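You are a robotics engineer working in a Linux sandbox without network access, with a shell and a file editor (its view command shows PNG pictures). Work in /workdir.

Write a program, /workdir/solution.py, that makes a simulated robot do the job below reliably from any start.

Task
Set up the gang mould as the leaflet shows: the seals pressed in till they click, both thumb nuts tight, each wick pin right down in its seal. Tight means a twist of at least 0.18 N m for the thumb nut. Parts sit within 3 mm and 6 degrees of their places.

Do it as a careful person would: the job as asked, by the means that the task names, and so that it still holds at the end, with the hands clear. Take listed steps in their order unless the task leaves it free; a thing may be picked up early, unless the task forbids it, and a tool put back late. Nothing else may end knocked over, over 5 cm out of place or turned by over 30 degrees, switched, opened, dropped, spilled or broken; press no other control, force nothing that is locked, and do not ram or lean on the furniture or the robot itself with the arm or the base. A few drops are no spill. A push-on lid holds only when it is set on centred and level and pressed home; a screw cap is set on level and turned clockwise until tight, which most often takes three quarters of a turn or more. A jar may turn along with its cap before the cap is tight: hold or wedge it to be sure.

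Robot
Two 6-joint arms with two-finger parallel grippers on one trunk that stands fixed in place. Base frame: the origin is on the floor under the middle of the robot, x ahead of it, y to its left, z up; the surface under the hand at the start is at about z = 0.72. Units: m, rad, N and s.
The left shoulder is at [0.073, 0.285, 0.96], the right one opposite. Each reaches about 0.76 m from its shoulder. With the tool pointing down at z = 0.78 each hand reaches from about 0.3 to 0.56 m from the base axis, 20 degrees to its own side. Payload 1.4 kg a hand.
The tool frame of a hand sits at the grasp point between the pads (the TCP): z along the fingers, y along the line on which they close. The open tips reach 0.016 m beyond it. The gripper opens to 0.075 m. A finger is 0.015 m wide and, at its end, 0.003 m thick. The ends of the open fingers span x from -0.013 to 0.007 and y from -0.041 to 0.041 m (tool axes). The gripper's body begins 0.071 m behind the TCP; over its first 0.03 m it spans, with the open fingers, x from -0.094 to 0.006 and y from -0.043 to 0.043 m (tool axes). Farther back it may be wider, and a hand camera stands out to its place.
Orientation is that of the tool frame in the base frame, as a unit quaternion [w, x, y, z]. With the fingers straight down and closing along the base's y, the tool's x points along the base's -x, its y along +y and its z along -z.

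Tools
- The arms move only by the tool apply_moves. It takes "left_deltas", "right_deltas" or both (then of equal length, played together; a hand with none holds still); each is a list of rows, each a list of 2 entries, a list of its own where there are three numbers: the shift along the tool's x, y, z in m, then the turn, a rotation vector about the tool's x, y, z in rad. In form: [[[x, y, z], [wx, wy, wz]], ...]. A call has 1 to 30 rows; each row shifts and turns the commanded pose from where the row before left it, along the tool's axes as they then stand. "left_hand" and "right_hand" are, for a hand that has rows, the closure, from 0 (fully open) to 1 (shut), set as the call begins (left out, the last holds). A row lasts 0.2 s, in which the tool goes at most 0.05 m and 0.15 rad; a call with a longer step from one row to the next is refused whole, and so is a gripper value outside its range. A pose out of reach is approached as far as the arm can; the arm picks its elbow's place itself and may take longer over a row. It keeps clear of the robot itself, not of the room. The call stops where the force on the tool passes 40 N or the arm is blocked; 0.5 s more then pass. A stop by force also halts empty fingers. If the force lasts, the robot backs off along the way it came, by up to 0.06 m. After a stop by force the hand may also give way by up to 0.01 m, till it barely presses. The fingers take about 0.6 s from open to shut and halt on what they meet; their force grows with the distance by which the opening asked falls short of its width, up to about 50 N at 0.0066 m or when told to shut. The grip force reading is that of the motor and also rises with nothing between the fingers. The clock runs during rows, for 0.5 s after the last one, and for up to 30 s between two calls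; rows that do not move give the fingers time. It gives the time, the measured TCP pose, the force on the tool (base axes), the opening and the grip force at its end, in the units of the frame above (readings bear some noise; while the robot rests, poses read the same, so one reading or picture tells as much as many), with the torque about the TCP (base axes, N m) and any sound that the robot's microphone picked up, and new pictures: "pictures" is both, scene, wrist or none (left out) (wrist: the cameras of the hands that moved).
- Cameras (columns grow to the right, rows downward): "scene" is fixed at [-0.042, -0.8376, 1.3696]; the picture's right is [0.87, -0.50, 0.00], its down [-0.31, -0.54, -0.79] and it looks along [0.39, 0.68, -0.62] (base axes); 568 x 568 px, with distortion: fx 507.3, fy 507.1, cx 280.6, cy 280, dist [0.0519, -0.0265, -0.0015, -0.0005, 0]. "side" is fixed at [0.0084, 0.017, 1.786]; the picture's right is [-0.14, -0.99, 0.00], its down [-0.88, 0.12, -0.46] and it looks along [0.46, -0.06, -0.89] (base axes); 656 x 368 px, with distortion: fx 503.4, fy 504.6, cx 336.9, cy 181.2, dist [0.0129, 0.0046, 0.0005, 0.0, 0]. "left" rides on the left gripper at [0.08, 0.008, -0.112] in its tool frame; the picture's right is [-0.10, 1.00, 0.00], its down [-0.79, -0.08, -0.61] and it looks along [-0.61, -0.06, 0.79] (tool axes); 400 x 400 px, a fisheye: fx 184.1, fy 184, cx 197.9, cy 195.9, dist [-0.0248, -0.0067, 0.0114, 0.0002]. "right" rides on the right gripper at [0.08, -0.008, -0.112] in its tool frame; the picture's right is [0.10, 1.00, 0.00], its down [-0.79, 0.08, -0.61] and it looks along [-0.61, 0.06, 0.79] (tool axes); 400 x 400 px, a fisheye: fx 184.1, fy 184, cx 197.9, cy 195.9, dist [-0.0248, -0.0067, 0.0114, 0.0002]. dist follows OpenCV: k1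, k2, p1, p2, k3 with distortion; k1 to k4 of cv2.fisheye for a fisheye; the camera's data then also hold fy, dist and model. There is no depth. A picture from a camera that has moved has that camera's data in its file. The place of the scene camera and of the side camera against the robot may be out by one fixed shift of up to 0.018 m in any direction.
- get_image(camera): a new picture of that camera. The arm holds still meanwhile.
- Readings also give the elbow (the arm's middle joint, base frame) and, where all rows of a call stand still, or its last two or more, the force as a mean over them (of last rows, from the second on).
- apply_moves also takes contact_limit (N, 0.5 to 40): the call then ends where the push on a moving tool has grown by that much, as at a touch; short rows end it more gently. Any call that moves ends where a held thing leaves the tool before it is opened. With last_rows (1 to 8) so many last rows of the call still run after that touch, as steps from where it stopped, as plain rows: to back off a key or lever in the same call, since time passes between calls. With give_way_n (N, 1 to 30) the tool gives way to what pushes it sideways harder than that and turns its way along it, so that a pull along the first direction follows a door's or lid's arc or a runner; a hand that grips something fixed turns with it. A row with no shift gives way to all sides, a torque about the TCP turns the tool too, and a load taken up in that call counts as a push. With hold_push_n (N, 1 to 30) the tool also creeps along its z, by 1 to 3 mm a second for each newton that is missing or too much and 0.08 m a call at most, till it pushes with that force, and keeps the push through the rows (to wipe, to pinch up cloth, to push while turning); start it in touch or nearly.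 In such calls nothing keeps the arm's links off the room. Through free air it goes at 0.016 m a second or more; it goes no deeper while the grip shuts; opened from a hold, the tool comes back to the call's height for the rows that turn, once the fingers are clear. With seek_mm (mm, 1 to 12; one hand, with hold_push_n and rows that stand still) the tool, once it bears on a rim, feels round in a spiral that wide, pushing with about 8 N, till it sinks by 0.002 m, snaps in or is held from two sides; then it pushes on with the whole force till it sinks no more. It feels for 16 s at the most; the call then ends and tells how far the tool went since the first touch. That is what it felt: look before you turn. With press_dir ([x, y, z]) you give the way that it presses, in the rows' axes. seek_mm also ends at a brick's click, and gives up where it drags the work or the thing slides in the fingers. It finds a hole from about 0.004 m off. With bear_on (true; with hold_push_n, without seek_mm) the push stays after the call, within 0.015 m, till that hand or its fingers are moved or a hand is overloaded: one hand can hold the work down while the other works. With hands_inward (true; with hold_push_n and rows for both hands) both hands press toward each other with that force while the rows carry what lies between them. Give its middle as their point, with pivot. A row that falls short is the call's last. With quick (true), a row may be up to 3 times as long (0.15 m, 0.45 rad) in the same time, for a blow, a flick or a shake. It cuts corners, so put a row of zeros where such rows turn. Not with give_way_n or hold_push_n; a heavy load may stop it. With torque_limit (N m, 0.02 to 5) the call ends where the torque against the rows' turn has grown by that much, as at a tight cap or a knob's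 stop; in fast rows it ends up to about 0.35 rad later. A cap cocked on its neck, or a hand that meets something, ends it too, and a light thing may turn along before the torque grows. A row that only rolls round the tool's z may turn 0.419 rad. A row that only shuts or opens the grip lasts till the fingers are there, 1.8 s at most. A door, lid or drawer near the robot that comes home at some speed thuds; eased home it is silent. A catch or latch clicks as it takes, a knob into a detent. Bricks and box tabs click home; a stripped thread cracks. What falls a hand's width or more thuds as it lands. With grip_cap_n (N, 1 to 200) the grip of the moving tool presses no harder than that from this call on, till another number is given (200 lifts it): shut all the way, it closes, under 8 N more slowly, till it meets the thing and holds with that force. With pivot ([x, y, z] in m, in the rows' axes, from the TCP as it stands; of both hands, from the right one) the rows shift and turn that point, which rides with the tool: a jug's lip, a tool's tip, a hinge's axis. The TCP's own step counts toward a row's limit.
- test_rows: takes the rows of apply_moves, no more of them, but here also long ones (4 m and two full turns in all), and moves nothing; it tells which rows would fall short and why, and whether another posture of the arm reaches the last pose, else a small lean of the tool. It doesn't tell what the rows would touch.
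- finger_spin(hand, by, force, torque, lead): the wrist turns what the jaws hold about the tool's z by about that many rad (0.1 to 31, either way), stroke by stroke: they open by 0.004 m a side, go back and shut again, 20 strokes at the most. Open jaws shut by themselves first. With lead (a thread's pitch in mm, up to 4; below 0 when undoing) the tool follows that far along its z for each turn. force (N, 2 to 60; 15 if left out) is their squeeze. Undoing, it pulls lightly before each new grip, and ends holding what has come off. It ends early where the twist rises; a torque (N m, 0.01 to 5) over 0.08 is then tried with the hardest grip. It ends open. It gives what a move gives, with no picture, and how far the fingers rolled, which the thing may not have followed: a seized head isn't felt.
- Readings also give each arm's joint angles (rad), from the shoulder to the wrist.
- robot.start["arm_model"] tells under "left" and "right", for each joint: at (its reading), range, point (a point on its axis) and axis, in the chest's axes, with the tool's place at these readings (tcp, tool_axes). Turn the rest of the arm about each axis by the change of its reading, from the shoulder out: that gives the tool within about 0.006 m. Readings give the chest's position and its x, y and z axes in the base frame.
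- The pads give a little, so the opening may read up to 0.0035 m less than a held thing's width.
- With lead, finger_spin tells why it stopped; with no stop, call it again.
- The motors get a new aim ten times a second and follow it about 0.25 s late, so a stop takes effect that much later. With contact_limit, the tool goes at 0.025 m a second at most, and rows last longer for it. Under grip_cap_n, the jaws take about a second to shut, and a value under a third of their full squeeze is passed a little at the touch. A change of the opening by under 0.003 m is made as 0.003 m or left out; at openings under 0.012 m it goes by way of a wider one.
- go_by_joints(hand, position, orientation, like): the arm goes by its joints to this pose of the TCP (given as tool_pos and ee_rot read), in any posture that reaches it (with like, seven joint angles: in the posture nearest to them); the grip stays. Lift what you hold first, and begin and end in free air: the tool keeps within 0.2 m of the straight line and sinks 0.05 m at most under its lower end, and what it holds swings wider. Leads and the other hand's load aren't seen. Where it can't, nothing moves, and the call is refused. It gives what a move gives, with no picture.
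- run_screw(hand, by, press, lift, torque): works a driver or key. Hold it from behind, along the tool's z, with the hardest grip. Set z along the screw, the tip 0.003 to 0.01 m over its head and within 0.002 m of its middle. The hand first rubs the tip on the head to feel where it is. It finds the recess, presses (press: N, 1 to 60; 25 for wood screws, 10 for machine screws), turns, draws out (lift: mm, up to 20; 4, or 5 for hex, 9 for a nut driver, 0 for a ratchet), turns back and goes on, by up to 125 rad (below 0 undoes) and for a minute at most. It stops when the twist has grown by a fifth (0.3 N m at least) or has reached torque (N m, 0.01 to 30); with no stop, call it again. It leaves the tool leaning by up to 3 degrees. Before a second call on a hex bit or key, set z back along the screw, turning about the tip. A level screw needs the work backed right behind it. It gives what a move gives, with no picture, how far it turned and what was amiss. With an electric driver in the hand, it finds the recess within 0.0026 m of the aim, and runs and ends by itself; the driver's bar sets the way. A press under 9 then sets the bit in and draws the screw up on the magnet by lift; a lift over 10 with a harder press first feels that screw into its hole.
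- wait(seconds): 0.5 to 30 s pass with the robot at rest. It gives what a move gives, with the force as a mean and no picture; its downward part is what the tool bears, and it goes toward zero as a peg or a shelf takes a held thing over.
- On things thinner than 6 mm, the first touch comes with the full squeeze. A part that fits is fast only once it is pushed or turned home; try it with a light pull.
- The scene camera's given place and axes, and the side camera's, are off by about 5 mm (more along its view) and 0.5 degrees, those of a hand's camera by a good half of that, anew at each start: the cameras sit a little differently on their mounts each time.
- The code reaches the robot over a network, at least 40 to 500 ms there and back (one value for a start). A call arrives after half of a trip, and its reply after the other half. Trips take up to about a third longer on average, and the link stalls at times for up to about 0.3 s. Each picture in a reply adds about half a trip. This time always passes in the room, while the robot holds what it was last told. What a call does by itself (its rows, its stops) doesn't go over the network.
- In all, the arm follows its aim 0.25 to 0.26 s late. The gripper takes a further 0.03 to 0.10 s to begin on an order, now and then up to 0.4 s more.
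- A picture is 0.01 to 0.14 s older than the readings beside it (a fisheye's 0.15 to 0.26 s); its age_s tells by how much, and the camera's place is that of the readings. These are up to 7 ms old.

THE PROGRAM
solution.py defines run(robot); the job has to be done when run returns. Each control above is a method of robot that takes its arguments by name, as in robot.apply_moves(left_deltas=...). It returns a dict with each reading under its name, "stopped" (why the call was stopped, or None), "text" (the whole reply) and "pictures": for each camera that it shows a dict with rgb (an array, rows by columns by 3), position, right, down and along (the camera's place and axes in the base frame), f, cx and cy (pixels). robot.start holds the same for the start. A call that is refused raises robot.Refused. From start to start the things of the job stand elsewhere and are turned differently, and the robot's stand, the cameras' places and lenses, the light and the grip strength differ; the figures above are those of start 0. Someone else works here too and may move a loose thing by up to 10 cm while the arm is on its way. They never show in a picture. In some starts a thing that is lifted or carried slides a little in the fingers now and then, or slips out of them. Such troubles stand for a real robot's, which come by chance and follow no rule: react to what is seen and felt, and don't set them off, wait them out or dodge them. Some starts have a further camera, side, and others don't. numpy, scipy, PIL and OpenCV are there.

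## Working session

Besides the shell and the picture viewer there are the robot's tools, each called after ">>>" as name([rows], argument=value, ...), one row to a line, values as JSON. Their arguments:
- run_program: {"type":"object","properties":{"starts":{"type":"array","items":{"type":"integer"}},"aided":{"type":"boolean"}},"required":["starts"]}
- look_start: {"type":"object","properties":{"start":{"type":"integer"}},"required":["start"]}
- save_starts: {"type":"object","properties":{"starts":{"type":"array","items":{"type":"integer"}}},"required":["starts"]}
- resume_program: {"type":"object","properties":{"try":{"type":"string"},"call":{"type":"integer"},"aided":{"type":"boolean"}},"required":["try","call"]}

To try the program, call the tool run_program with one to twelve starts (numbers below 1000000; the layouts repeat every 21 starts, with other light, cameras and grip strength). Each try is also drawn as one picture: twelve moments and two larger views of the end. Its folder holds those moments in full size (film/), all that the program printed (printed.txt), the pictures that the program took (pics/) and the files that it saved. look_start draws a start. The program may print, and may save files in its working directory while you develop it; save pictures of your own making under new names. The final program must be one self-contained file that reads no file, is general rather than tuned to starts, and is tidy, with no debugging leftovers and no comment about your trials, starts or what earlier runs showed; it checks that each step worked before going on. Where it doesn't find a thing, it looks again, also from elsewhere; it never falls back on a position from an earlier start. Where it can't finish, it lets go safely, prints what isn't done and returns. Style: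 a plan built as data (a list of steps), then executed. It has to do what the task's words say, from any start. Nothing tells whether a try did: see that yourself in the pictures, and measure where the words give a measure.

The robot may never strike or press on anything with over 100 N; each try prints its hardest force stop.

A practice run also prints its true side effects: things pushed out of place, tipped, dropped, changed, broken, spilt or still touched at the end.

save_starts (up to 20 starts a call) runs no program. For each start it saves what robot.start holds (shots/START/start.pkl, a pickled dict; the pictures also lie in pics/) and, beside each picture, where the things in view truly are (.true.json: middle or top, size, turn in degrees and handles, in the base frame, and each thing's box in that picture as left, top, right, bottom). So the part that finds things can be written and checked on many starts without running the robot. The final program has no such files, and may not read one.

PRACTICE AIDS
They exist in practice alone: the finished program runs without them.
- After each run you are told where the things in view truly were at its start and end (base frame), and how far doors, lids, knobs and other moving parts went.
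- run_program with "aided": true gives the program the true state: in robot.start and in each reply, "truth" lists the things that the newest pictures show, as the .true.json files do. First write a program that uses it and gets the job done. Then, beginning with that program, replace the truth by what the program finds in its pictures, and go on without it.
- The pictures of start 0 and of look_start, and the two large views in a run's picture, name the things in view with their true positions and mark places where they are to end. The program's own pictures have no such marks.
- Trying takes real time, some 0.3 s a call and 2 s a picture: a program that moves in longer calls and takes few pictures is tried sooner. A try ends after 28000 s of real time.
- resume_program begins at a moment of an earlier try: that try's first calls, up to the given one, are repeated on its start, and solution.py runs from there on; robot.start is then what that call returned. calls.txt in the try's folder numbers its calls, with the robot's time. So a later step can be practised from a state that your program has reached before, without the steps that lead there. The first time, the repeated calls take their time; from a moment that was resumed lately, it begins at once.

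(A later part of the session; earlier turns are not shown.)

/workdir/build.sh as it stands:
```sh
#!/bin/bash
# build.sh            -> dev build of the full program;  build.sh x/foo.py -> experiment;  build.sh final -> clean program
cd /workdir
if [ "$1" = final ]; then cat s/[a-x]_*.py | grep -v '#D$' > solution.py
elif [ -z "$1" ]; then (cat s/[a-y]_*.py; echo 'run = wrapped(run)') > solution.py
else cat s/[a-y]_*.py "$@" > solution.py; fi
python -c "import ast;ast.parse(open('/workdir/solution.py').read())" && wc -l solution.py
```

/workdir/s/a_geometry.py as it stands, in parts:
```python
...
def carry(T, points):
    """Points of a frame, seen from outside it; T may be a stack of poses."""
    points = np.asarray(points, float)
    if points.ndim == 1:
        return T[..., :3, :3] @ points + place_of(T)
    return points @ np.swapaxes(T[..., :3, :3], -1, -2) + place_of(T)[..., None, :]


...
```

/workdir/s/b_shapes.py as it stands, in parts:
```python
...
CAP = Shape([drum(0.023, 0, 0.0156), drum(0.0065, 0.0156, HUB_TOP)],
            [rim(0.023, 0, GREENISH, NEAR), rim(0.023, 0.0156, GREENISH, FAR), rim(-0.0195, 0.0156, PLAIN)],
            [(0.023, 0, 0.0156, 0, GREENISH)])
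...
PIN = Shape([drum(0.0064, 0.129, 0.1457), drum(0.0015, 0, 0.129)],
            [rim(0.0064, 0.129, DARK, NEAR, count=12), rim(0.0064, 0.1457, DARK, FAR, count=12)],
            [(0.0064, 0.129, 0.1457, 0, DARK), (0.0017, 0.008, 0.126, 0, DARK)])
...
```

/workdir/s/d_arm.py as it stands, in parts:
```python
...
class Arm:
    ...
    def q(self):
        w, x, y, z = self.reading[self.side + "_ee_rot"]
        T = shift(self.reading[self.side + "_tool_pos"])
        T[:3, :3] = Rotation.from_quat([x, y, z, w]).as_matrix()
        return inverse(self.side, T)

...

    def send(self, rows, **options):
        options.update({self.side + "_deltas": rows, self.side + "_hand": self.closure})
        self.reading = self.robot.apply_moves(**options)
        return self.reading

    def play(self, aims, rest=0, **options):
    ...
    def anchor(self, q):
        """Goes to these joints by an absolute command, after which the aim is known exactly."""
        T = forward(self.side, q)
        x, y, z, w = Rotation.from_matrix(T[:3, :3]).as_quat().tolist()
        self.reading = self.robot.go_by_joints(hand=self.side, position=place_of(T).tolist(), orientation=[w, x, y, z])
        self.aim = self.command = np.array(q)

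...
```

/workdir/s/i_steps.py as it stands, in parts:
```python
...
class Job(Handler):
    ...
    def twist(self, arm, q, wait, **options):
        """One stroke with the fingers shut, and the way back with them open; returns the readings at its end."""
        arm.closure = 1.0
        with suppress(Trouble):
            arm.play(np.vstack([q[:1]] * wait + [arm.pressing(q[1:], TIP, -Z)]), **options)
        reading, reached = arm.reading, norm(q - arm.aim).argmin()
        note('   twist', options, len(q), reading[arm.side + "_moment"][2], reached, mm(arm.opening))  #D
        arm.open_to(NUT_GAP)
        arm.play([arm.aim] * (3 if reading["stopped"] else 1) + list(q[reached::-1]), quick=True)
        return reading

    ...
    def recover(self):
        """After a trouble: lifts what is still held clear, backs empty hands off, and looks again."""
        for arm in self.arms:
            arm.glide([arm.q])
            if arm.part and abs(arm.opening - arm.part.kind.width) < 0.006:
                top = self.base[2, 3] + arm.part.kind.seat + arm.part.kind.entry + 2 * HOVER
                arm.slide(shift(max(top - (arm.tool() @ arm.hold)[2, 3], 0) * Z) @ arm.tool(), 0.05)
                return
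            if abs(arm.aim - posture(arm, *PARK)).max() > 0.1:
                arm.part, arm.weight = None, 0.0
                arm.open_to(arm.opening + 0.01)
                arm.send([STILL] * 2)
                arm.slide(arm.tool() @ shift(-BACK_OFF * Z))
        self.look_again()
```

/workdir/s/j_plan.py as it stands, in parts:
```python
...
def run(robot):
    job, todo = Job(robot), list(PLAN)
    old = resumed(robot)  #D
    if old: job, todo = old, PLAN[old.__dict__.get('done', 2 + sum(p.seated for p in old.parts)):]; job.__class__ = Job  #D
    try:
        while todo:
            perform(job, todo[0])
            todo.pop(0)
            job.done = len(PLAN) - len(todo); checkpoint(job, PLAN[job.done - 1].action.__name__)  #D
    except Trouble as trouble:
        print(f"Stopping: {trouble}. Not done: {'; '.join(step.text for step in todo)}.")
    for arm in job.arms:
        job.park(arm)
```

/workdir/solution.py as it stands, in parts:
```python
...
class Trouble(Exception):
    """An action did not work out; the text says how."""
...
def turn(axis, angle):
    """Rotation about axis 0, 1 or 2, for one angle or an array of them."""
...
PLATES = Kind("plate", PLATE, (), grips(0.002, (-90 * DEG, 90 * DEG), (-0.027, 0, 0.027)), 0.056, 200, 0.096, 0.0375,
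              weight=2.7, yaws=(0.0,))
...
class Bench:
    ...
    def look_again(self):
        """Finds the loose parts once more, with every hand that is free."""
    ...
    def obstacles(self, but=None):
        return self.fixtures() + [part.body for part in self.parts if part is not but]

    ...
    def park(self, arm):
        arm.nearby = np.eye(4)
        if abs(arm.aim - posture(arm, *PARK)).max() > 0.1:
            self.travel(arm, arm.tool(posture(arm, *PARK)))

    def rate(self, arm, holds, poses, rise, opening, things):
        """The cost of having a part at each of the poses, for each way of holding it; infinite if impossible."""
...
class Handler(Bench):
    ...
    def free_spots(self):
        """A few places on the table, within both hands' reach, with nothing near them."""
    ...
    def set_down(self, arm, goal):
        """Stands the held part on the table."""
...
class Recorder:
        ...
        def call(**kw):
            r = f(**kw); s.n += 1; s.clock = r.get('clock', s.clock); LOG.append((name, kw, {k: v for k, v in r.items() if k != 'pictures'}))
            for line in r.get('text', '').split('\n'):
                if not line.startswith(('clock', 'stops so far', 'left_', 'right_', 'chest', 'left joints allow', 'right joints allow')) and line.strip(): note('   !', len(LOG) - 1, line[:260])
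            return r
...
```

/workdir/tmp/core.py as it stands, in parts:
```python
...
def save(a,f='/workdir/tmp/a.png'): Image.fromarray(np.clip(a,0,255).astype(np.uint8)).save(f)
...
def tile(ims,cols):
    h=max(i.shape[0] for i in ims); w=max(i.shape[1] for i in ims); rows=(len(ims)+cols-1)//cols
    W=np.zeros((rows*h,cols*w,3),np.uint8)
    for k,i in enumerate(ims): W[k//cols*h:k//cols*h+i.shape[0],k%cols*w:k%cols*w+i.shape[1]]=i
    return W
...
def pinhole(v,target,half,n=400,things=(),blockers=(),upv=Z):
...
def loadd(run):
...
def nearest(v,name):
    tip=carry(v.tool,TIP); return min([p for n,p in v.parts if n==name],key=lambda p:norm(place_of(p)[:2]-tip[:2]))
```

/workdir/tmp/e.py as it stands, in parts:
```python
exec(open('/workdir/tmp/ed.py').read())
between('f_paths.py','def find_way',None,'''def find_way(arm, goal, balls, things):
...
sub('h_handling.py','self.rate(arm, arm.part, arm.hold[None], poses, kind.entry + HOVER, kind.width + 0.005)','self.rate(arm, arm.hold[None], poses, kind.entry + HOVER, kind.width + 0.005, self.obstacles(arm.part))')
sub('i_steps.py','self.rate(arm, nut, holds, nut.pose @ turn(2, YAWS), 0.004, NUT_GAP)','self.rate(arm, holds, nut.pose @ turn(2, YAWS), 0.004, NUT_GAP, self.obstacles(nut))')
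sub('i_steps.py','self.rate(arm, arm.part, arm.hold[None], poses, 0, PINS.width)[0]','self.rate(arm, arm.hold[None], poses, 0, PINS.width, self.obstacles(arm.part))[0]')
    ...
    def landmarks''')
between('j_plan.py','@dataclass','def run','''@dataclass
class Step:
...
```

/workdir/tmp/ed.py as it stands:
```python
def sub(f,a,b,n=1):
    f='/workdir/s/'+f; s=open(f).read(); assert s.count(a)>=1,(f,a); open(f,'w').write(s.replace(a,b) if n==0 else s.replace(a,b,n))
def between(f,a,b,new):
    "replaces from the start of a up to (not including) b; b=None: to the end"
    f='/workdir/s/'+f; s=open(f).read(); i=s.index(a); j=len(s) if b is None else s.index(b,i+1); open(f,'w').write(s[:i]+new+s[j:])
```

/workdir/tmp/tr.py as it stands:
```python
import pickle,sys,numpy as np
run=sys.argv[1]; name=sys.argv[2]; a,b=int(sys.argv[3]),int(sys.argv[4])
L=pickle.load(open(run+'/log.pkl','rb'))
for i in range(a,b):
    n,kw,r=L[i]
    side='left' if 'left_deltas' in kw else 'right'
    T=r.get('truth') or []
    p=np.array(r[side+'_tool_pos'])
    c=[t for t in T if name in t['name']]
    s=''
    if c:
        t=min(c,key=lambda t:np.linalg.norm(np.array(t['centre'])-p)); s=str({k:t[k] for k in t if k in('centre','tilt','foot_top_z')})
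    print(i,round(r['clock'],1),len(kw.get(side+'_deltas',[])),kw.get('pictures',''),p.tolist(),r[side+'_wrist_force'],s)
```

```bash
cd /workdir && cat > tmp/e1.py <<'E'
exec(open('/workdir/tmp/ed.py').read())
sub('d_arm.py','''        self.reading = self.robot.apply_moves(**options)
        return self.reading
''','''        return self.call(self.robot.apply_moves, **options)
''')
sub('d_arm.py','''    def send(self, rows''','''    def call(self, control, **arguments):
        try:
            self.reading = control(**arguments)
        except self.robot.Refused as refusal:
            raise Trouble(f"the {self.side} arm refused: {refusal}") from None
        return self.reading

    def send(self, rows''')
sub('d_arm.py','self.reading = self.robot.go_by_joints(hand=self.side,','self.call(self.robot.go_by_joints, hand=self.side,')
sub('i_steps.py','''        self.look_again()
''','''        self.look_again()

    def withdraw(self, arm):
        """Puts down what a hand still holds, and takes the hand out of the way."""
        if arm.part:
            kind = arm.part.kind
            spots = [self.rest] if kind is PLATES else self.free_spots()
            poses = np.concatenate([spot @ turn(2, kind.yaws) for spot in spots])
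            costs = self.rate(arm, arm.hold[None], poses, kind.exit, kind.width + 0.008, self.obstacles(arm.part))
            self.set_down(arm, poses[costs.argmin()])
        self.park(arm)
''')
sub('j_plan.py','''        job.park(arm)
''','''        with suppress(Trouble):
            job.withdraw(arm)
''')
E
python tmp/e1.py && ./build.sh && grep -n "self.reading = \|robot\.apply\|robot\.go_by" solution.py
```

```text
1758 solution.py
531:        self.reading = robot.start
610:            self.reading = control(**arguments)
617:        return self.call(self.robot.apply_moves, **options)
647:        self.call(self.robot.go_by_joints, hand=self.side, position=place_of(T).tolist(), orientation=[w, x, y, z])
```

>>> run_program(starts=[63,64,67,69,70,72,75,77,79,81], aided=true)

```text
start 63: the program ran to its end; ended at 2778 s after 1083 calls; force stops 0; side effects: none; picture: runs/021_start63/film.png
truly, at the start (base frame, m): mould tube middle [0.263, -0.019, 0.772], turned -95.0 degrees; centring cap middle [0.556, -0.224, 0.729], turned -9.0 degrees; wick pin middle [0.559, -0.316, 0.797], turned -90.0 degrees; mould tube middle [0.464, 0.217, 0.772], turned 19.0 degrees; centring cap middle [0.341, -0.332, 0.729], turned 80.0 degrees; wick pin middle [0.559, -0.362, 0.797], turned -90.0 degrees; mould tube middle [0.627, 0.21, 0.772], turned 52.0 degrees; centring cap middle [0.418, -0.318, 0.729], turned -104.0 degrees; wick pin middle [0.56, -0.407, 0.797], turned -90.0 degrees; mould tube middle [0.516, 0.334, 0.772], turned 174.0 degrees; centring cap middle [0.355, -0.55, 0.729], turned 24.0 degrees; wick pin middle [0.561, -0.454, 0.797], turned -90.0 degrees; clamp plate middle [0.34, -0.085, 0.736], turned -90.0 degrees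; tip seal middle [0.292, 0.127, 0.729], turned -106.0 degrees; tip seal middle [0.298, 0.261, 0.729], turned -115.0 degrees; tip seal middle [0.376, 0.136, 0.729], turned -97.0 degrees
truly, at the end (base frame, m): mould tube middle [0.474, -0.166, 0.792], turned -145.0 degrees; centring cap middle [0.282, -0.287, 0.729], turned -9.0 degrees; wick pin middle [0.559, -0.316, 0.797], turned -90.0 degrees; mould tube middle [0.475, -0.112, 0.792], turned -21.0 degrees; centring cap middle [0.341, -0.332, 0.729], turned 80.0 degrees; wick pin middle [0.559, -0.362, 0.797], turned -90.0 degrees; mould tube middle [0.475, -0.003, 0.792], turned 2.0 degrees; centring cap middle [0.418, -0.318, 0.729], turned -104.0 degrees; wick pin middle [0.56, -0.407, 0.797], turned -90.0 degrees; mould tube middle [0.474, -0.058, 0.792], turned 114.0 degrees; centring cap middle [0.355, -0.55, 0.729], turned 24.0 degrees; wick pin middle [0.561, -0.454, 0.797], turned -90.0 degrees; clamp plate middle [0.474, -0.084, 0.82], turned -90.0 degrees; tip seal middle [0.475, -0.112, 0.741], turned -144.0 degrees; tip seal middle [0.475, -0.058, 0.741], turned -91.0 degrees; tip seal middle [0.475, -0.166, 0.741], turned -5.0 degrees
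Could not yet press seal 1 in till it clicks: the fingers missed the seal.
Could not yet press seal 1 in till it clicks: the seal is not where it was.
Could not yet press seal 2 in till it clicks: the fingers missed the seal.
Could not yet screw thumb nut 2 tight: the nut does not go tight.
Could not yet screw thumb nut 2 tight: the nut does not go tight.
Could not yet screw thumb nut 2 tight: the nut does not go tight.
Could not yet screw thumb nut 2 tight: the nut does not go tight.
Stopping: could not screw thumb nut 2 tight. Not done: screw thumb nut 2 tight; set cap 1 on its tube; set cap 2 on its tube; set cap 3 on its tube; set cap 4 on its tube; push wick pin 1 down into its seal; push wick pin 2 down into its seal; push wick pin 3 down into its seal; push wick pin 4 down into its seal.

start 64: the program ran to its end; ended at 1587 s after 663 calls; force stops 0; side effects: none; picture: runs/021_start64/film.png
truly, at the start (base frame, m): mould tube middle [0.413, 0.264, 0.772], turned -55.0 degrees; centring cap middle [0.586, -0.282, 0.729], turned 101.0 degrees; wick pin middle [0.509, -0.216, 0.797], turned -90.0 degrees; mould tube middle [0.399, 0.441, 0.772], turned -148.0 degrees; centring cap middle [0.25, -0.288, 0.729], turned 110.0 degrees; wick pin middle [0.509, -0.262, 0.797], turned -90.0 degrees; mould tube middle [0.562, 0.31, 0.772], turned -7.0 degrees; centring cap middle [0.294, -0.377, 0.729], turned 172.0 degrees; wick pin middle [0.51, -0.307, 0.797], turned -90.0 degrees; mould tube middle [0.649, 0.331, 0.772], turned 164.0 degrees; centring cap middle [0.509, -0.067, 0.729], turned 101.0 degrees; wick pin middle [0.511, -0.354, 0.797], turned -90.0 degrees; clamp plate middle [0.29, 0.015, 0.736], turned -90.0 degrees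; tip seal middle [0.228, 0.292, 0.729], turned -25.0 degrees; tip seal middle [0.241, 0.425, 0.729], turned 43.0 degrees; tip seal middle [0.337, 0.209, 0.729], turned -93.0 degrees
truly, at the end (base frame, m): mould tube middle [0.425, -0.066, 0.792], turned -95.0 degrees; centring cap middle [0.425, -0.066, 0.846], turned -136.0 degrees; wick pin middle [0.425, -0.066, 0.808], turned -72.0 degrees; mould tube middle [0.425, -0.012, 0.792], turned 122.0 degrees; centring cap middle [0.425, -0.012, 0.846], turned 101.0 degrees; wick pin middle [0.425, 0.041, 0.808], turned -53.0 degrees; mould tube middle [0.425, 0.042, 0.792], turned -78.0 degrees; centring cap middle [0.425, 0.041, 0.846], turned 132.0 degrees; wick pin middle [0.425, -0.012, 0.808], turned -53.0 degrees; mould tube middle [0.425, 0.096, 0.792], turned 114.0 degrees; centring cap middle [0.426, 0.097, 0.846], turned 144.0 degrees; wick pin middle [0.426, 0.097, 0.808], turned -31.0 degrees; clamp plate middle [0.425, 0.015, 0.82], turned -90.0 degrees; tip seal middle [0.425, 0.042, 0.741], turned 44.0 degrees; tip seal middle [0.425, -0.066, 0.741], turned 52.0 degrees; tip seal middle [0.425, -0.012, 0.741], turned -33.0 degrees
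Could not yet press seal 1 in till it clicks: the seal is not where it was.

start 67: the program ran to its end; ended at 1511 s after 674 calls; force stops 0; side effects: gm pin3 on the floor; picture: runs/021_start67/film.png
truly, at the start (base frame, m): mould tube middle [0.516, 0.188, 0.772], turned -53.0 degrees; centring cap middle [0.369, -0.335, 0.729], turned -173.0 degrees; wick pin middle [0.609, -0.266, 0.797], turned -90.0 degrees; mould tube middle [0.532, 0.356, 0.772], turned -93.0 degrees; centring cap middle [0.332, -0.263, 0.729], turned 112.0 degrees; wick pin middle [0.609, -0.312, 0.797], turned -90.0 degrees; mould tube middle [0.607, 0.281, 0.772], turned 161.0 degrees; centring cap middle [0.394, -0.408, 0.729], turned 91.0 degrees; wick pin middle [0.61, -0.357, 0.797], turned -90.0 degrees; mould tube middle [0.524, 0.269, 0.772], turned 43.0 degrees; centring cap middle [0.708, -0.3, 0.729], turned -41.0 degrees; wick pin middle [0.611, -0.404, 0.797], turned -90.0 degrees; clamp plate middle [0.39, -0.035, 0.736], turned -90.0 degrees; tip seal middle [0.341, 0.218, 0.729], turned -58.0 degrees; tip seal middle [0.397, 0.346, 0.729], turned 10.0 degrees; tip seal middle [0.407, 0.174, 0.729], turned 91.0 degrees
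truly, at the end (base frame, m): mould tube middle [0.525, -0.008, 0.792], turned -93.0 degrees; centring cap middle [0.524, -0.009, 0.846], turned -93.0 degrees; wick pin middle [0.524, 0.045, 0.808], turned -51.0 degrees; mould tube middle [0.525, -0.116, 0.792], turned -143.0 degrees; centring cap middle [0.524, -0.062, 0.846], turned 152.0 degrees; wick pin middle [0.524, -0.009, 0.808], turned -62.0 degrees; mould tube middle [0.525, 0.046, 0.792], turned 112.0 degrees; centring cap middle [0.524, 0.045, 0.846], turned 162.0 degrees; wick pin middle [0.194, 0.221, 0.005], turned -169.0 degrees; mould tube middle [0.524, -0.062, 0.792], turned -7.0 degrees; centring cap middle [0.525, -0.116, 0.846], turned 29.0 degrees; wick pin middle [0.611, -0.404, 0.797], turned -90.0 degrees; clamp plate middle [0.525, -0.035, 0.82], turned -90.0 degrees; tip seal middle [0.525, 0.046, 0.741], turned 173.0 degrees; tip seal middle [0.525, -0.008, 0.741], turned -30.0 degrees; tip seal middle [0.525, -0.116, 0.741], turned -16.0 degrees
Could not yet set cap 3 on its tube: the cap is not where it was.
Could not yet push wick pin 3 down into its seal: the right arm stopped: stopped in row 6 (right hand): the arm was blocked; the commanded pose is now the measured one.
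Could not yet push wick pin 3 down into its seal: the pin's point is not seen.
Could not yet push wick pin 3 down into its seal: the pin's point is not seen.
Could not yet push wick pin 3 down into its seal: the pin's point is not seen.
Stopping: could not push wick pin 3 down into its seal. Not done: push wick pin 3 down into its seal; push wick pin 4 down into its seal.

start 69: the program ran to its end; ended at 1423 s after 631 calls; force stops 0; side effects: none; picture: runs/021_start69/film.png
truly, at the start (base frame, m): mould tube middle [0.525, 0.241, 0.772], turned 93.0 degrees; centring cap middle [0.329, -0.359, 0.729], turned -65.0 degrees; wick pin middle [0.559, -0.216, 0.797], turned -90.0 degrees; mould tube middle [0.524, 0.321, 0.772], turned -110.0 degrees; centring cap middle [0.318, -0.236, 0.729], turned 54.0 degrees; wick pin middle [0.559, -0.262, 0.797], turned -90.0 degrees; mould tube middle [0.259, 0.102, 0.772], turned -44.0 degrees; centring cap middle [0.734, -0.274, 0.729], turned 19.0 degrees; wick pin middle [0.56, -0.307, 0.797], turned -90.0 degrees; mould tube middle [0.298, 0.386, 0.772], turned -60.0 degrees; centring cap middle [0.272, -0.042, 0.729], turned 3.0 degrees; wick pin middle [0.561, -0.354, 0.797], turned -90.0 degrees; clamp plate middle [0.34, 0.015, 0.736], turned -90.0 degrees; tip seal middle [0.295, 0.245, 0.729], turned -111.0 degrees; tip seal middle [0.38, 0.368, 0.729], turned -90.0 degrees; tip seal middle [0.369, 0.241, 0.729], turned 173.0 degrees
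truly, at the end (base frame, m): mould tube middle [0.475, 0.042, 0.792], turned 45.0 degrees; centring cap middle [0.474, 0.041, 0.846], turned 35.0 degrees; wick pin middle [0.474, -0.066, 0.808], turned -71.0 degrees; mould tube middle [0.475, -0.012, 0.792], turned -168.0 degrees; centring cap middle [0.475, -0.013, 0.846], turned -47.0 degrees; wick pin middle [0.475, 0.041, 0.808], turned -51.0 degrees; mould tube middle [0.475, -0.066, 0.792], turned -82.0 degrees; centring cap middle [0.474, -0.067, 0.846], turned 104.0 degrees; wick pin middle [0.475, -0.013, 0.808], turned -60.0 degrees; mould tube middle [0.474, 0.096, 0.792], turned -157.0 degrees; centring cap middle [0.474, 0.095, 0.846], turned 37.0 degrees; wick pin middle [0.471, 0.093, 0.822], turned -40.0 degrees; clamp plate middle [0.475, 0.015, 0.82], turned -90.0 degrees; tip seal middle [0.475, -0.066, 0.741], turned -30.0 degrees; tip seal middle [0.475, 0.042, 0.741], turned -145.0 degrees; tip seal middle [0.475, -0.012, 0.741], turned 156.0 degrees

start 70: the program ran to its end; ended at 567 s after 273 calls; force stops 0; side effects: none; picture: runs/021_start70/film.png
truly, at the start (base frame, m): mould tube middle [0.338, 0.165, 0.772], turned -9.0 degrees; centring cap middle [0.693, -0.425, 0.729], turned -2.0 degrees; wick pin middle [0.559, -0.366, 0.797], turned -90.0 degrees; mould tube middle [0.515, 0.102, 0.772], turned 178.0 degrees; centring cap middle [0.29, -0.46, 0.729], turned -66.0 degrees; wick pin middle [0.559, -0.412, 0.797], turned -90.0 degrees; mould tube middle [0.512, 0.204, 0.772], turned 42.0 degrees; centring cap middle [0.403, -0.399, 0.729], turned 177.0 degrees; wick pin middle [0.56, -0.457, 0.797], turned -90.0 degrees; mould tube middle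 [0.734, 0.166, 0.772], turned 91.0 degrees; centring cap middle [0.441, -0.541, 0.729], turned 176.0 degrees; wick pin middle [0.561, -0.504, 0.797], turned -90.0 degrees; clamp plate middle [0.34, -0.135, 0.736], turned -90.0 degrees; tip seal middle [0.295, 0.098, 0.729], turned -22.0 degrees; tip seal middle [0.399, 0.318, 0.729], turned -179.0 degrees; tip seal middle [0.416, 0.116, 0.729], turned -78.0 degrees
truly, at the end (base frame, m): mould tube middle [0.338, 0.165, 0.772], turned -8.0 degrees; centring cap middle [0.693, -0.425, 0.729], turned -2.0 degrees; wick pin middle [0.559, -0.366, 0.797], turned -90.0 degrees; mould tube middle [0.515, 0.102, 0.772], turned 178.0 degrees; centring cap middle [0.29, -0.46, 0.729], turned -66.0 degrees; wick pin middle [0.559, -0.412, 0.797], turned -90.0 degrees; mould tube middle [0.512, 0.204, 0.772], turned 42.0 degrees; centring cap middle [0.403, -0.399, 0.729], turned 177.0 degrees; wick pin middle [0.56, -0.457, 0.797], turned -90.0 degrees; mould tube middle [0.734, 0.166, 0.772], turned 91.0 degrees; centring cap middle [0.441, -0.541, 0.729], turned 176.0 degrees; wick pin middle [0.561, -0.504, 0.797], turned -90.0 degrees; clamp plate middle [0.34, -0.135, 0.736], turned -90.0 degrees; tip seal middle [0.475, -0.216, 0.741], turned 56.0 degrees; tip seal middle [0.475, -0.108, 0.742], turned 125.0 degrees; tip seal middle [0.475, -0.162, 0.741], turned -117.0 degrees
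Could not yet press seal 3 in till it clicks: the left arm stopped: stopped in row 6 (left hand): the held thing left the tool; the commanded pose is now the measured one.
Could not yet press seal 3 in till it clicks: the left arm refused: row 1 steps farther than a row can; nothing moved.
Could not yet press seal 3 in till it clicks: the left arm refused: row 1 steps farther than a row can; nothing moved.
Could not yet press seal 3 in till it clicks: the left arm refused: row 1 steps farther than a row can; nothing moved.
Stopping: could not press seal 3 in till it clicks. Not done: press seal 3 in till it clicks; press seal 4 in till it clicks; stand tube 1 on its seal; stand tube 2 on its seal; stand tube 3 on its seal; stand tube 4 on its seal; lay the clamp plate over the tubes; screw thumb nut 1 tight; screw thumb nut 2 tight; set cap 1 on its tube; set cap 2 on its tube; set cap 3 on its tube; set cap 4 on its tube; push wick pin 1 down into its seal; push wick pin 2 down into its seal; push wick pin 3 down into its seal; push wick pin 4 down into its seal.

start 72: the program ran to its end; ended at 1368 s after 651 calls; force stops 0; side effects: none; picture: runs/021_start72/film.png
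truly, at the start (base frame, m): mould tube middle [0.404, 0.394, 0.772], turned 115.0 degrees; centring cap middle [0.636, -0.354, 0.729], turned 35.0 degrees; wick pin middle [0.559, -0.266, 0.797], turned -90.0 degrees; mould tube middle [0.335, 0.217, 0.772], turned -16.0 degrees; centring cap middle [0.486, -0.396, 0.729], turned -82.0 degrees; wick pin middle [0.559, -0.312, 0.797], turned -90.0 degrees; mould tube middle [0.5, 0.3, 0.772], turned -168.0 degrees; centring cap middle [0.263, -0.065, 0.729], turned -88.0 degrees; wick pin middle [0.56, -0.357, 0.797], turned -90.0 degrees; mould tube middle [0.689, 0.257, 0.772], turned 151.0 degrees; centring cap middle [0.402, -0.477, 0.729], turned 43.0 degrees; wick pin middle [0.561, -0.404, 0.797], turned -90.0 degrees; clamp plate middle [0.34, -0.035, 0.736], turned -90.0 degrees; tip seal middle [0.266, 0.09, 0.729], turned -69.0 degrees; tip seal middle [0.306, 0.341, 0.729], turned 119.0 degrees; tip seal middle [0.468, 0.211, 0.729], turned -86.0 degrees
truly, at the end (base frame, m): mould tube middle [0.475, -0.062, 0.792], turned 56.0 degrees; centring cap middle [0.474, -0.116, 0.845], turned 107.0 degrees; wick pin middle [0.474, 0.045, 0.808], turned -53.0 degrees; mould tube middle [0.475, -0.116, 0.792], turned -55.0 degrees; centring cap middle [0.474, -0.063, 0.846], turned -64.0 degrees; wick pin middle [0.475, -0.009, 0.808], turned -63.0 degrees; mould tube middle [0.475, -0.009, 0.792], turned 134.0 degrees; centring cap middle [0.474, 0.045, 0.846], turned -48.0 degrees; wick pin middle [0.474, -0.063, 0.808], turned -51.0 degrees; mould tube middle [0.474, 0.046, 0.792], turned 92.0 degrees; centring cap middle [0.475, -0.009, 0.846], turned 115.0 degrees; wick pin middle [0.243, -0.266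, 0.723], turned -75.0 degrees; clamp plate middle [0.475, -0.036, 0.82], turned -90.0 degrees; tip seal middle [0.475, -0.116, 0.741], turned -85.0 degrees; tip seal middle [0.475, -0.062, 0.741], turned 21.0 degrees; tip seal middle [0.475, -0.008, 0.741], turned -92.0 degrees
Could not yet push wick pin 4 down into its seal: the right arm stopped: stopped in row 13 (right hand): the arm was blocked; the commanded pose is now the measured one.
Could not yet push wick pin 4 down into its seal: the pin's point is not seen.
Could not yet push wick pin 4 down into its seal: the pin's point is not seen.
Could not yet push wick pin 4 down into its seal: the pin's point is not seen.
Stopping: could not push wick pin 4 down into its seal. Not done: push wick pin 4 down into its seal.

start 75: the program ran to its end; ended at 1319 s after 670 calls; force stops 0; side effects: gm pin4 is still touched; picture: runs/021_start75/film.png
truly, at the start (base frame, m): mould tube middle [0.49, 0.143, 0.772], turned -176.0 degrees; centring cap middle [0.255, -0.188, 0.729], turned -30.0 degrees; wick pin middle [0.559, -0.316, 0.797], turned -90.0 degrees; mould tube middle [0.615, 0.328, 0.772], turned -62.0 degrees; centring cap middle [0.314, -0.308, 0.729], turned 128.0 degrees; wick pin middle [0.559, -0.362, 0.797], turned -90.0 degrees; mould tube middle [0.485, 0.241, 0.772], turned 143.0 degrees; centring cap middle [0.666, -0.521, 0.729], turned 34.0 degrees; wick pin middle [0.56, -0.407, 0.797], turned -90.0 degrees; mould tube middle [0.526, 0.333, 0.772], turned 155.0 degrees; centring cap middle [0.368, -0.397, 0.729], turned 52.0 degrees; wick pin middle [0.561, -0.454, 0.797], turned -90.0 degrees; clamp plate middle [0.34, -0.085, 0.736], turned -90.0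 degrees; tip seal middle [0.326, 0.151, 0.729], turned -97.0 degrees; tip seal middle [0.329, 0.299, 0.729], turned 43.0 degrees; tip seal middle [0.396, 0.145, 0.729], turned -89.0 degrees
truly, at the end (base frame, m): mould tube middle [0.474, -0.166, 0.792], turned 153.0 degrees; centring cap middle [0.476, -0.113, 0.846], turned -27.0 degrees; wick pin middle [0.474, -0.005, 0.808], turned -44.0 degrees; mould tube middle [0.475, -0.005, 0.792], turned -113.0 degrees; centring cap middle [0.474, -0.059, 0.846], turned 76.0 degrees; wick pin middle [0.474, -0.059, 0.808], turned -53.0 degrees; mould tube middle [0.475, -0.113, 0.792], turned 103.0 degrees; centring cap middle [0.474, -0.167, 0.846], turned 84.0 degrees; wick pin middle [0.475, -0.113, 0.808], turned -54.0 degrees; mould tube middle [0.475, -0.058, 0.792], turned 106.0 degrees; centring cap middle [0.474, -0.005, 0.846], turned 92.0 degrees; wick pin middle [0.258, 0.058, 0.839], turned -28.0 degrees; clamp plate middle [0.474, -0.085, 0.82], turned -90.0 degrees; tip seal middle [0.475, -0.166, 0.741], turned -5.0 degrees; tip seal middle [0.475, -0.004, 0.741], turned -119.0 degrees; tip seal middle [0.475, -0.112, 0.741], turned -128.0 degrees
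Could not yet set cap 1 on its tube: the cap is not where it was.
Could not yet push wick pin 4 down into its seal: the right arm stopped: stopped in row 12 (right hand): the arm was blocked; the commanded pose is now the measured one.
Could not yet push wick pin 4 down into its seal: the pin's point is not seen.
Could not yet push wick pin 4 down into its seal: the pin's point is not seen.
Could not yet push wick pin 4 down into its seal: the pin's point is not seen.
Stopping: could not push wick pin 4 down into its seal. Not done: push wick pin 4 down into its seal.

start 77: the program ran to its end; ended at 1328 s after 652 calls; force stops 0; side effects: none; picture: runs/021_start77/film.png
truly, at the start (base frame, m): mould tube middle [0.715, 0.287, 0.772], turned -177.0 degrees; centring cap middle [0.453, -0.224, 0.729], turned -115.0 degrees; wick pin middle [0.609, -0.216, 0.797], turned -90.0 degrees; mould tube middle [0.531, 0.415, 0.772], turned -49.0 degrees; centring cap middle [0.369, -0.256, 0.729], turned -126.0 degrees; wick pin middle [0.609, -0.262, 0.797], turned -90.0 degrees; mould tube middle [0.59, 0.248, 0.772], turned 101.0 degrees; centring cap middle [0.305, 0.005, 0.729], turned -145.0 degrees; wick pin middle [0.61, -0.307, 0.797], turned -90.0 degrees; mould tube middle [0.541, 0.341, 0.772], turned -178.0 degrees; centring cap middle [0.706, -0.286, 0.729], turned 140.0 degrees; wick pin middle [0.611, -0.354, 0.797], turned -90.0 degrees; clamp plate middle [0.39, 0.015, 0.736], turned -90.0 degrees; tip seal middle [0.38, 0.25, 0.729], turned -82.0 degrees; tip seal middle [0.401, 0.416, 0.729], turned 170.0 degrees; tip seal middle [0.464, 0.231, 0.729], turned -62.0 degrees
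truly, at the end (base frame, m): mould tube middle [0.525, 0.095, 0.792], turned 156.0 degrees; centring cap middle [0.623, 0.041, 0.729], turned -25.0 degrees; wick pin middle [0.609, -0.216, 0.797], turned -90.0 degrees; mould tube middle [0.525, -0.012, 0.792], turned -107.0 degrees; centring cap middle [0.524, -0.012, 0.846], turned -138.0 degrees; wick pin middle [0.609, -0.263, 0.797], turned -91.0 degrees; mould tube middle [0.525, 0.041, 0.792], turned 53.0 degrees; centring cap middle [0.525, 0.094, 0.846], turned -114.0 degrees; wick pin middle [0.61, -0.307, 0.797], turned -90.0 degrees; mould tube middle [0.525, -0.067, 0.792], turned 134.0 degrees; centring cap middle [0.525, -0.066, 0.846], turned -172.0 degrees; wick pin middle [0.332, 0.171, 0.725], turned -33.0 degrees; clamp plate middle [0.525, 0.014, 0.82], turned -90.0 degrees; tip seal middle [0.525, 0.042, 0.741], turned -103.0 degrees; tip seal middle [0.525, -0.012, 0.741], turned 122.0 degrees; tip seal middle [0.525, 0.096, 0.741], turned -83.0 degrees
Could not yet push wick pin 1 down into its seal: the right arm stopped: stopped in row 7 (right hand): the arm was blocked; the commanded pose is now the measured one.
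Could not yet push wick pin 1 down into its seal: the pin is not seen in the hand.
Could not yet push wick pin 1 down into its seal: the pin is not seen in the hand.
Could not yet push wick pin 1 down into its seal: the pin is not seen in the hand.
Stopping: could not push wick pin 1 down into its seal. Not done: push wick pin 1 down into its seal; push wick pin 2 down into its seal; push wick pin 3 down into its seal; push wick pin 4 down into its seal.

start 79: the program ran to its end; ended at 1246 s after 609 calls; force stops 0; side effects: none; picture: runs/021_start79/film.png
truly, at the start (base frame, m): mould tube middle [0.511, 0.43, 0.772], turned 109.0 degrees; centring cap middle [0.313, -0.326, 0.729], turned -28.0 degrees; wick pin middle [0.509, -0.216, 0.797], turned -90.0 degrees; mould tube middle [0.388, 0.427, 0.772], turned 107.0 degrees; centring cap middle [0.281, -0.221, 0.729], turned 87.0 degrees; wick pin middle [0.509, -0.262, 0.797], turned -90.0 degrees; mould tube middle [0.586, 0.359, 0.772], turned -175.0 degrees; centring cap middle [0.546, -0.454, 0.729], turned 54.0 degrees; wick pin middle [0.51, -0.307, 0.797], turned -90.0 degrees; mould tube middle [0.443, 0.281, 0.772], turned 1.0 degrees; centring cap middle [0.687, -0.262, 0.729], turned -27.0 degrees; wick pin middle [0.511, -0.354, 0.797], turned -90.0 degrees; clamp plate middle [0.29, 0.015, 0.736], turned -90.0 degrees; tip seal middle [0.279, 0.231, 0.729], turned -150.0 degrees; tip seal middle [0.231, 0.345, 0.729], turned -123.0 degrees; tip seal middle [0.394, 0.212, 0.729], turned -91.0 degrees
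truly, at the end (base frame, m): mould tube middle [0.424, 0.042, 0.792], turned 13.0 degrees; centring cap middle [0.425, -0.013, 0.846], turned 76.0 degrees; wick pin middle [0.424, -0.067, 0.808], turned -72.0 degrees; mould tube middle [0.425, -0.066, 0.792], turned 44.0 degrees; centring cap middle [0.425, 0.098, 0.847], turned 137.0 degrees; wick pin middle [0.424, -0.013, 0.808], turned -62.0 degrees; mould tube middle [0.424, 0.095, 0.792], turned 106.0 degrees; centring cap middle [0.424, 0.041, 0.846], turned 120.0 degrees; wick pin middle [0.424, 0.041, 0.808], turned -52.0 degrees; mould tube middle [0.425, -0.012, 0.792], turned -72.0 degrees; centring cap middle [0.424, -0.067, 0.846], turned -19.0 degrees; wick pin middle [0.422, 0.095, 0.82], turned -43.0 degrees; clamp plate middle [0.425, 0.015, 0.82], turned -90.0 degrees; tip seal middle [0.425, -0.066, 0.741], turned -42.0 degrees; tip seal middle [0.425, -0.012, 0.741], turned -3.0 degrees; tip seal middle [0.425, 0.096, 0.741], turned 11.0 degrees

start 81: the program ran to its end; ended at 1167 s after 589 calls; force stops 0; side effects: none; picture: runs/021_start81/film.png
truly, at the start (base frame, m): mould tube middle [0.518, 0.136, 0.772], turned -96.0 degrees; centring cap middle [0.29, -0.345, 0.729], turned -64.0 degrees; wick pin middle [0.559, -0.316, 0.797], turned -90.0 degrees; mould tube middle [0.502, 0.264, 0.772], turned -109.0 degrees; centring cap middle [0.473, -0.474, 0.729], turned 54.0 degrees; wick pin middle [0.559, -0.362, 0.797], turned -90.0 degrees; mould tube middle [0.467, 0.346, 0.772], turned 3.0 degrees; centring cap middle [0.658, -0.426, 0.729], turned 15.0 degrees; wick pin middle [0.56, -0.407, 0.797], turned -90.0 degrees; mould tube middle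 [0.676, 0.211, 0.772], turned 68.0 degrees; centring cap middle [0.284, -0.485, 0.729], turned 56.0 degrees; wick pin middle [0.561, -0.454, 0.797], turned -90.0 degrees; clamp plate middle [0.34, -0.085, 0.736], turned -90.0 degrees; tip seal middle [0.295, 0.133, 0.729], turned -106.0 degrees; tip seal middle [0.399, 0.275, 0.729], turned 102.0 degrees; tip seal middle [0.41, 0.135, 0.729], turned -90.0 degrees
truly, at the end (base frame, m): mould tube middle [0.475, -0.167, 0.792], turned -137.0 degrees; centring cap middle [0.474, -0.059, 0.846], turned 57.0 degrees; wick pin middle [0.474, -0.005, 0.808], turned -58.0 degrees; mould tube middle [0.474, -0.058, 0.792], turned -157.0 degrees; centring cap middle [0.474, -0.113, 0.846], turned -178.0 degrees; wick pin middle [0.474, -0.059, 0.808], turned -48.0 degrees; mould tube middle [0.475, -0.113, 0.792], turned -58.0 degrees; centring cap middle [0.475, -0.167, 0.846], turned 40.0 degrees; wick pin middle [0.474, -0.113, 0.808], turned -57.0 degrees; mould tube middle [0.475, -0.004, 0.792], turned 15.0 degrees; centring cap middle [0.474, -0.005, 0.846], turned 160.0 degrees; wick pin middle [0.474, -0.167, 0.808], turned -47.0 degrees; clamp plate middle [0.475, -0.085, 0.82], turned -90.0 degrees; tip seal middle [0.475, -0.166, 0.741], turned -175.0 degrees; tip seal middle [0.475, -0.058, 0.741], turned 82.0 degrees; tip seal middle [0.475, -0.004, 0.741], turned -121.0 degrees
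```

```bash
cd /workdir; for s in 67 72 75 77; do echo "=== $s"; awk '/^move pin/{buf=""} {buf=buf"\n"$0} /TROUBLE.*blocked/{print buf; exit}' runs/021_start$s/notes.txt | cut -c1-170; done
```

```text
=== 67

move pin right [1.28, 35.0, -10.0, 30.01] [598.6, -358.3, 724.0] True
   look 619 None
   rod -1.5 [0.31, 0.01, 0.26]
   locate pin 78 0.81 [-1.3, -2.2, -1.3]
   look 621 None
   rod -0.5 [0.31, 0.02, 0.41]
   locate pin 78 0.73 [1.0, -0.2, -0.6]
   settle 4 [1.9, 1.5, 3.0]
   gripped 11.7 35.2
   look 629 None
   hold 86 [0.99] [-0.4, -0.1, -0.5, 2.9, 0.0, -2.1] 11.7
   look 631 (206, 0.83, [-0.1, 0.2, -0.9])
   hold 86 [0.78] [0.0, 0.2, 0.1, 2.9, -0.0, -1.9] 11.7
   rod -1.0 [0.29, 0.03, 0.07]
   look 634 (387, 0.72, [-1.0, -0.7, 1.4])
   hold 86 [0.7] [-0.1, 0.0, -0.1, -3.6, 0.0, 2.6] 11.7
   locate cap 72 0.58 [-0.2, -0.7, -0.2]
   over [-0.8, 2.3, 7.7] [1.1, -2.2, 3.1]
   over [-1.1, -0.3, 4.5] [0.3, 1.9, 2.8]
   press 8 0.0 57.0 175.7 [-0.6, -0.32, 1.0]
   ! 639 stopped in row 6 (right hand): the arm was blocked; the commanded pose is now the measured one
TROUBLE 639 push wick pin 3 down into its seal the right arm stopped: stopped in row 6 (right hand): the arm was blocked; the commanded pose is now the measured one
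=== 72

move pin right [0.72, 25.0, -10.0, 21.99] [572.9, -401.1, 724.0] True
   look 599 None
   rod -8.0 [0.33, 0.01, 0.13]
   locate pin 76 0.96 [-5.2, -4.0, 1.9]
   look 601 None
   rod -4.0 [0.39, 0.03, 0.19]
   locate pin 78 0.82 [-1.4, -0.4, 0.2]
   settle 3 [0.1, 0.2, -0.2]
   gripped 11.5 34.0
   look 608 None
   hold 84 [0.98] [-0.2, -0.5, -0.3, -8.8, 0.0, 4.0] 11.5
   look 610 (215, 0.82, [0.3, -0.1, -0.2])
   hold 84 [0.77] [0.0, -0.0, 0.0, 2.1, -0.0, -1.0] 11.5
   rod 2.5 [0.18, 0.03, 0.04]
   look 613 (422, 0.69, [-0.8, 1.1, -0.3])
   hold 84 [0.63] [-0.0, -0.0, -0.1, -2.8, 0.0, 1.3] 11.5
   locate cap 70 0.51 [1.0, 0.2, -1.9]
   over [0.3, -0.5, 6.4] [-4.6, -0.9, 4.2]
   ! 616 stopped in row 13 (right hand): the arm was blocked; the commanded pose is now the measured one
TROUBLE 616 push wick pin 4 down into its seal the right arm stopped: stopped in row 13 (right hand): the arm was blocked; the commanded pose is now the measured one
=== 75

move pin right [0.7, 25.0, -20.0, 19.96] [553.2, -442.7, 724.0] True
   look 623 None
   rod -7.5 [0.26, 0.01, 0.16]
   locate pin 76 0.83 [-5.5, -1.1, 4.8]
   look 625 None
   rod -4.5 [0.28, 0.01, 0.18]
   locate pin 78 0.79 [-0.1, 0.0, -0.6]
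   settle 4 [2.4, 0.8, -0.7]
   gripped 11.5 33.4
   look 633 None
   hold 84 [0.95] [0.1, -0.2, 0.3, 1.9, -0.0, -1.0] 11.5
   look 635 (229, 0.68, [-0.0, 0.8, 0.5])
   hold 84 [0.77] [-0.0, 0.0, -0.0, 2.4, -0.0, -1.1] 11.5
   rod 1.5 [0.16, 0.04, 0.05]
   look 638 (388, 0.66, [-1.1, -0.0, 0.5])
   hold 84 [0.63] [0.0, 0.0, 0.0, -0.5, 0.0, 0.2] 11.5
   locate cap 70 0.56 [1.7, -0.3, -2.6]
   over [0.8, 0.6, 7.1] [4.4, -1.3, -2.8]
   ! 641 stopped in row 12 (right hand): the arm was blocked; the commanded pose is now the measured one
TROUBLE 641 push wick pin 4 down into its seal the right arm stopped: stopped in row 12 (right hand): the arm was blocked; the commanded pose is now the measured one
=== 77

move pin right [2.44, 50.0, -10.0, 41.97] [617.6, -336.5, 724.0] True
   look 610 None
   rod -4.5 [0.38, 0.01, 0.2]
   locate pin 78 0.97 [-2.3, -3.5, -2.7]
   look 612 None
   rod -2.5 [0.39, 0.02, 0.15]
   locate pin 78 0.95 [-0.4, 0.1, -0.2]
   settle 3 [-0.2, -0.1, -1.7]
   gripped 11.9 33.1
   look 619 None
   hold 82 [0.96] [-0.1, 0.0, -0.1, -5.1, 0.0, 6.1] 11.9
   look 621 (298, 0.77, [0.8, -0.1, -0.1])
   hold 82 [0.79] [0.0, 0.0, -0.0, 1.4, -0.0, -1.7] 11.9
   rod -2.0 [0.33, 0.02, 0.06]
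   look 624 (190, 0.74, [-2.2, 0.1, 1.0])
   hold 82 [0.87] [-0.0, 0.3, -0.0, 0.9, -0.0, -1.2] 11.9
   locate cap 69 0.71 [0.1, -0.5, -0.2]
   over [-1.3, 1.0, 5.4] [-0.8, 0.4, 7.4]
   over [-0.9, 0.2, 8.0] [-0.1, 2.8, 2.8]
   press 8 0.2 73.3 203.2 [-0.93, -0.82, 1.0]
   ! 629 stopped in row 7 (right hand): the arm was blocked; the commanded pose is now the measured one
TROUBLE 629 push wick pin 1 down into its seal the right arm stopped: stopped in row 7 (right hand): the arm was blocked; the commanded pose is now the measured one
```

```bash
cd /workdir && cat > tmp/v1.py <<'E'
exec(open('/workdir/tmp/core.py').read())
ims=[]
for s,calls in ((67,(631,634)),(72,(610,613)),(75,(635,638)),(77,(621,624))):
    D=loadd('runs/021_start%d'%s)
    for c in calls[1:]:
        v=D[c]; p=nearest(v,'pin')
        caps=[(CAP,q) for n,q in v.parts if n=='cap' and q[2,3]>.8]
        ims.append(pinhole(v,carry(p,[0,0,-.012]),.05,500,[(PIN,p)]+caps))
save(tile(ims,2))
E
python tmp/v1.py; python tmp/tr.py runs/021_start72 pin 609 622;  python tmp/tr.py runs/021_start67 pin 633 643
```

```text
609 1299.8 6  [0.4388, -0.3604, 0.9142] [5.8, -0.5, 1.7] {'centre': [0.444, -0.362, 0.837], 'tilt': 1, 'foot_top_z': [0.764, 0.911]}
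610 1300.7 1 wrist [0.4387, -0.3596, 0.9138] [2.2, -0.7, 0.8] {'centre': [0.444, -0.362, 0.837], 'tilt': 1, 'foot_top_z': [0.764, 0.911]}
611 1304.1 10  [0.471, -0.1196, 1.0257] [-4.2, -3.9, -3.7] {'centre': [0.476, -0.117, 0.948], 'tilt': 1, 'foot_top_z': [0.875, 1.021]}
612 1306.1 6  [0.4725, -0.1195, 1.011] [0.3, -0.3, 0.4] {'centre': [0.476, -0.116, 0.933], 'tilt': 2, 'foot_top_z': [0.86, 1.006]}
613 1307.0 1 wrist [0.4724, -0.1193, 1.0111] [1.8, 0.2, 0.5] {'centre': [0.476, -0.116, 0.933], 'tilt': 2, 'foot_top_z': [0.86, 1.006]}
614 1309.3 6  [0.4758, -0.1177, 1.0062] [3.1, 0.6, 0.7] {'centre': [0.48, -0.114, 0.928], 'tilt': 1, 'foot_top_z': [0.855, 1.001]}
615 1312.1 10  [0.4802, -0.1155, 1.0041] [-3.9, -1.5, 3.5] {'centre': [0.483, -0.113, 0.928], 'tilt': 3, 'foot_top_z': [0.855, 1.001]}
616 1315.9 13  [0.5499, -0.0868, 0.971] [-0.5, 0.0, -0.8] {'centre': [0.522, -0.097, 0.912], 'tilt': 36, 'foot_top_z': [0.848, 0.975]}
617 1317.0 1  [0.2721, 0.3635, 0.9778] [2.6, -0.8, 1.0] {'centre': [0.474, 0.045, 0.808], 'tilt': 1, 'foot_top_z': [0.735, 0.881]}
618 1317.9 1  [0.543, -0.0901, 0.9651] [-0.3, -0.7, 0.2] {'centre': [0.513, -0.101, 0.907], 'tilt': 38, 'foot_top_z': [0.845, 0.969]}
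619 1319.9 6  [0.5347, -0.0928, 0.9929] [-6.3, -3.5, -3.9] {'centre': [0.502, -0.105, 0.936], 'tilt': 41, 'foot_top_z': [0.876, 0.996]}
620 1322.7 10  [0.4319, -0.3607, 0.9145] [5.0, -0.5, 0.5] {'centre': [0.383, -0.378, 0.874], 'tilt': 62, 'foot_top_z': [0.833, 0.914]}
621 1323.6 1 wrist [0.4308, -0.3608, 0.9131] [2.0, -0.3, 0.1] {'centre': [0.382, -0.378, 0.873], 'tilt': 62, 'foot_top_z': [0.833, 0.913]}
633 1435.1 6  [0.5229, -0.0576, 1.0165] [2.8, 0.6, 1.3] {'centre': [0.525, -0.06, 0.938], 'tilt': 1, 'foot_top_z': [0.865, 1.011]}
634 1436.1 1 wrist [0.5229, -0.0576, 1.0165] [2.8, 1.4, 0.8] {'centre': [0.525, -0.06, 0.938], 'tilt': 1, 'foot_top_z': [0.865, 1.011]}
635 1438.7 6  [0.5225, -0.0581, 1.0134] [9.8, 5.3, 4.1] {'centre': [0.525, -0.059, 0.934], 'tilt': 0, 'foot_top_z': [0.861, 1.007]}
636 1440.8 6  [0.5226, -0.0603, 1.0101] [3.6, 2.8, 3.7] {'centre': [0.524, -0.06, 0.932], 'tilt': 0, 'foot_top_z': [0.859, 1.005]}
637 1443.5 9  [0.5229, -0.0597, 1.0028] [5.3, 2.9, 7.1] {'centre': [0.526, -0.061, 0.925], 'tilt': 1, 'foot_top_z': [0.852, 0.998]}
638 1447.0 13  [0.5689, -0.0333, 0.9771] [2.1, 1.2, 10.0] {'centre': [0.55, -0.047, 0.912], 'tilt': 25, 'foot_top_z': [0.843, 0.981]}
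639 1449.5 6  [0.5841, -0.0218, 0.9828] [1.1, 0.8, 1.0] {'centre': [0.562, -0.039, 0.915], 'tilt': 28, 'foot_top_z': [0.847, 0.983]}
640 1450.6 1  [0.2674, 0.3587, 0.9773] [-0.6, 0.1, -1.3] {'centre': [0.524, 0.045, 0.808], 'tilt': 1, 'foot_top_z': [0.735, 0.881]}
641 1451.7 1  [0.5804, -0.0235, 0.9786] [-3.5, -0.9, -1.4] {'centre': [0.557, -0.041, 0.912], 'tilt': 30, 'foot_top_z': [0.845, 0.979]}
642 1453.6 5  [0.5733, -0.0268, 0.994] [-8.5, -4.7, -3.0] {'centre': [0.547, -0.047, 0.928], 'tilt': 32, 'foot_top_z': [0.862, 0.994]}
```

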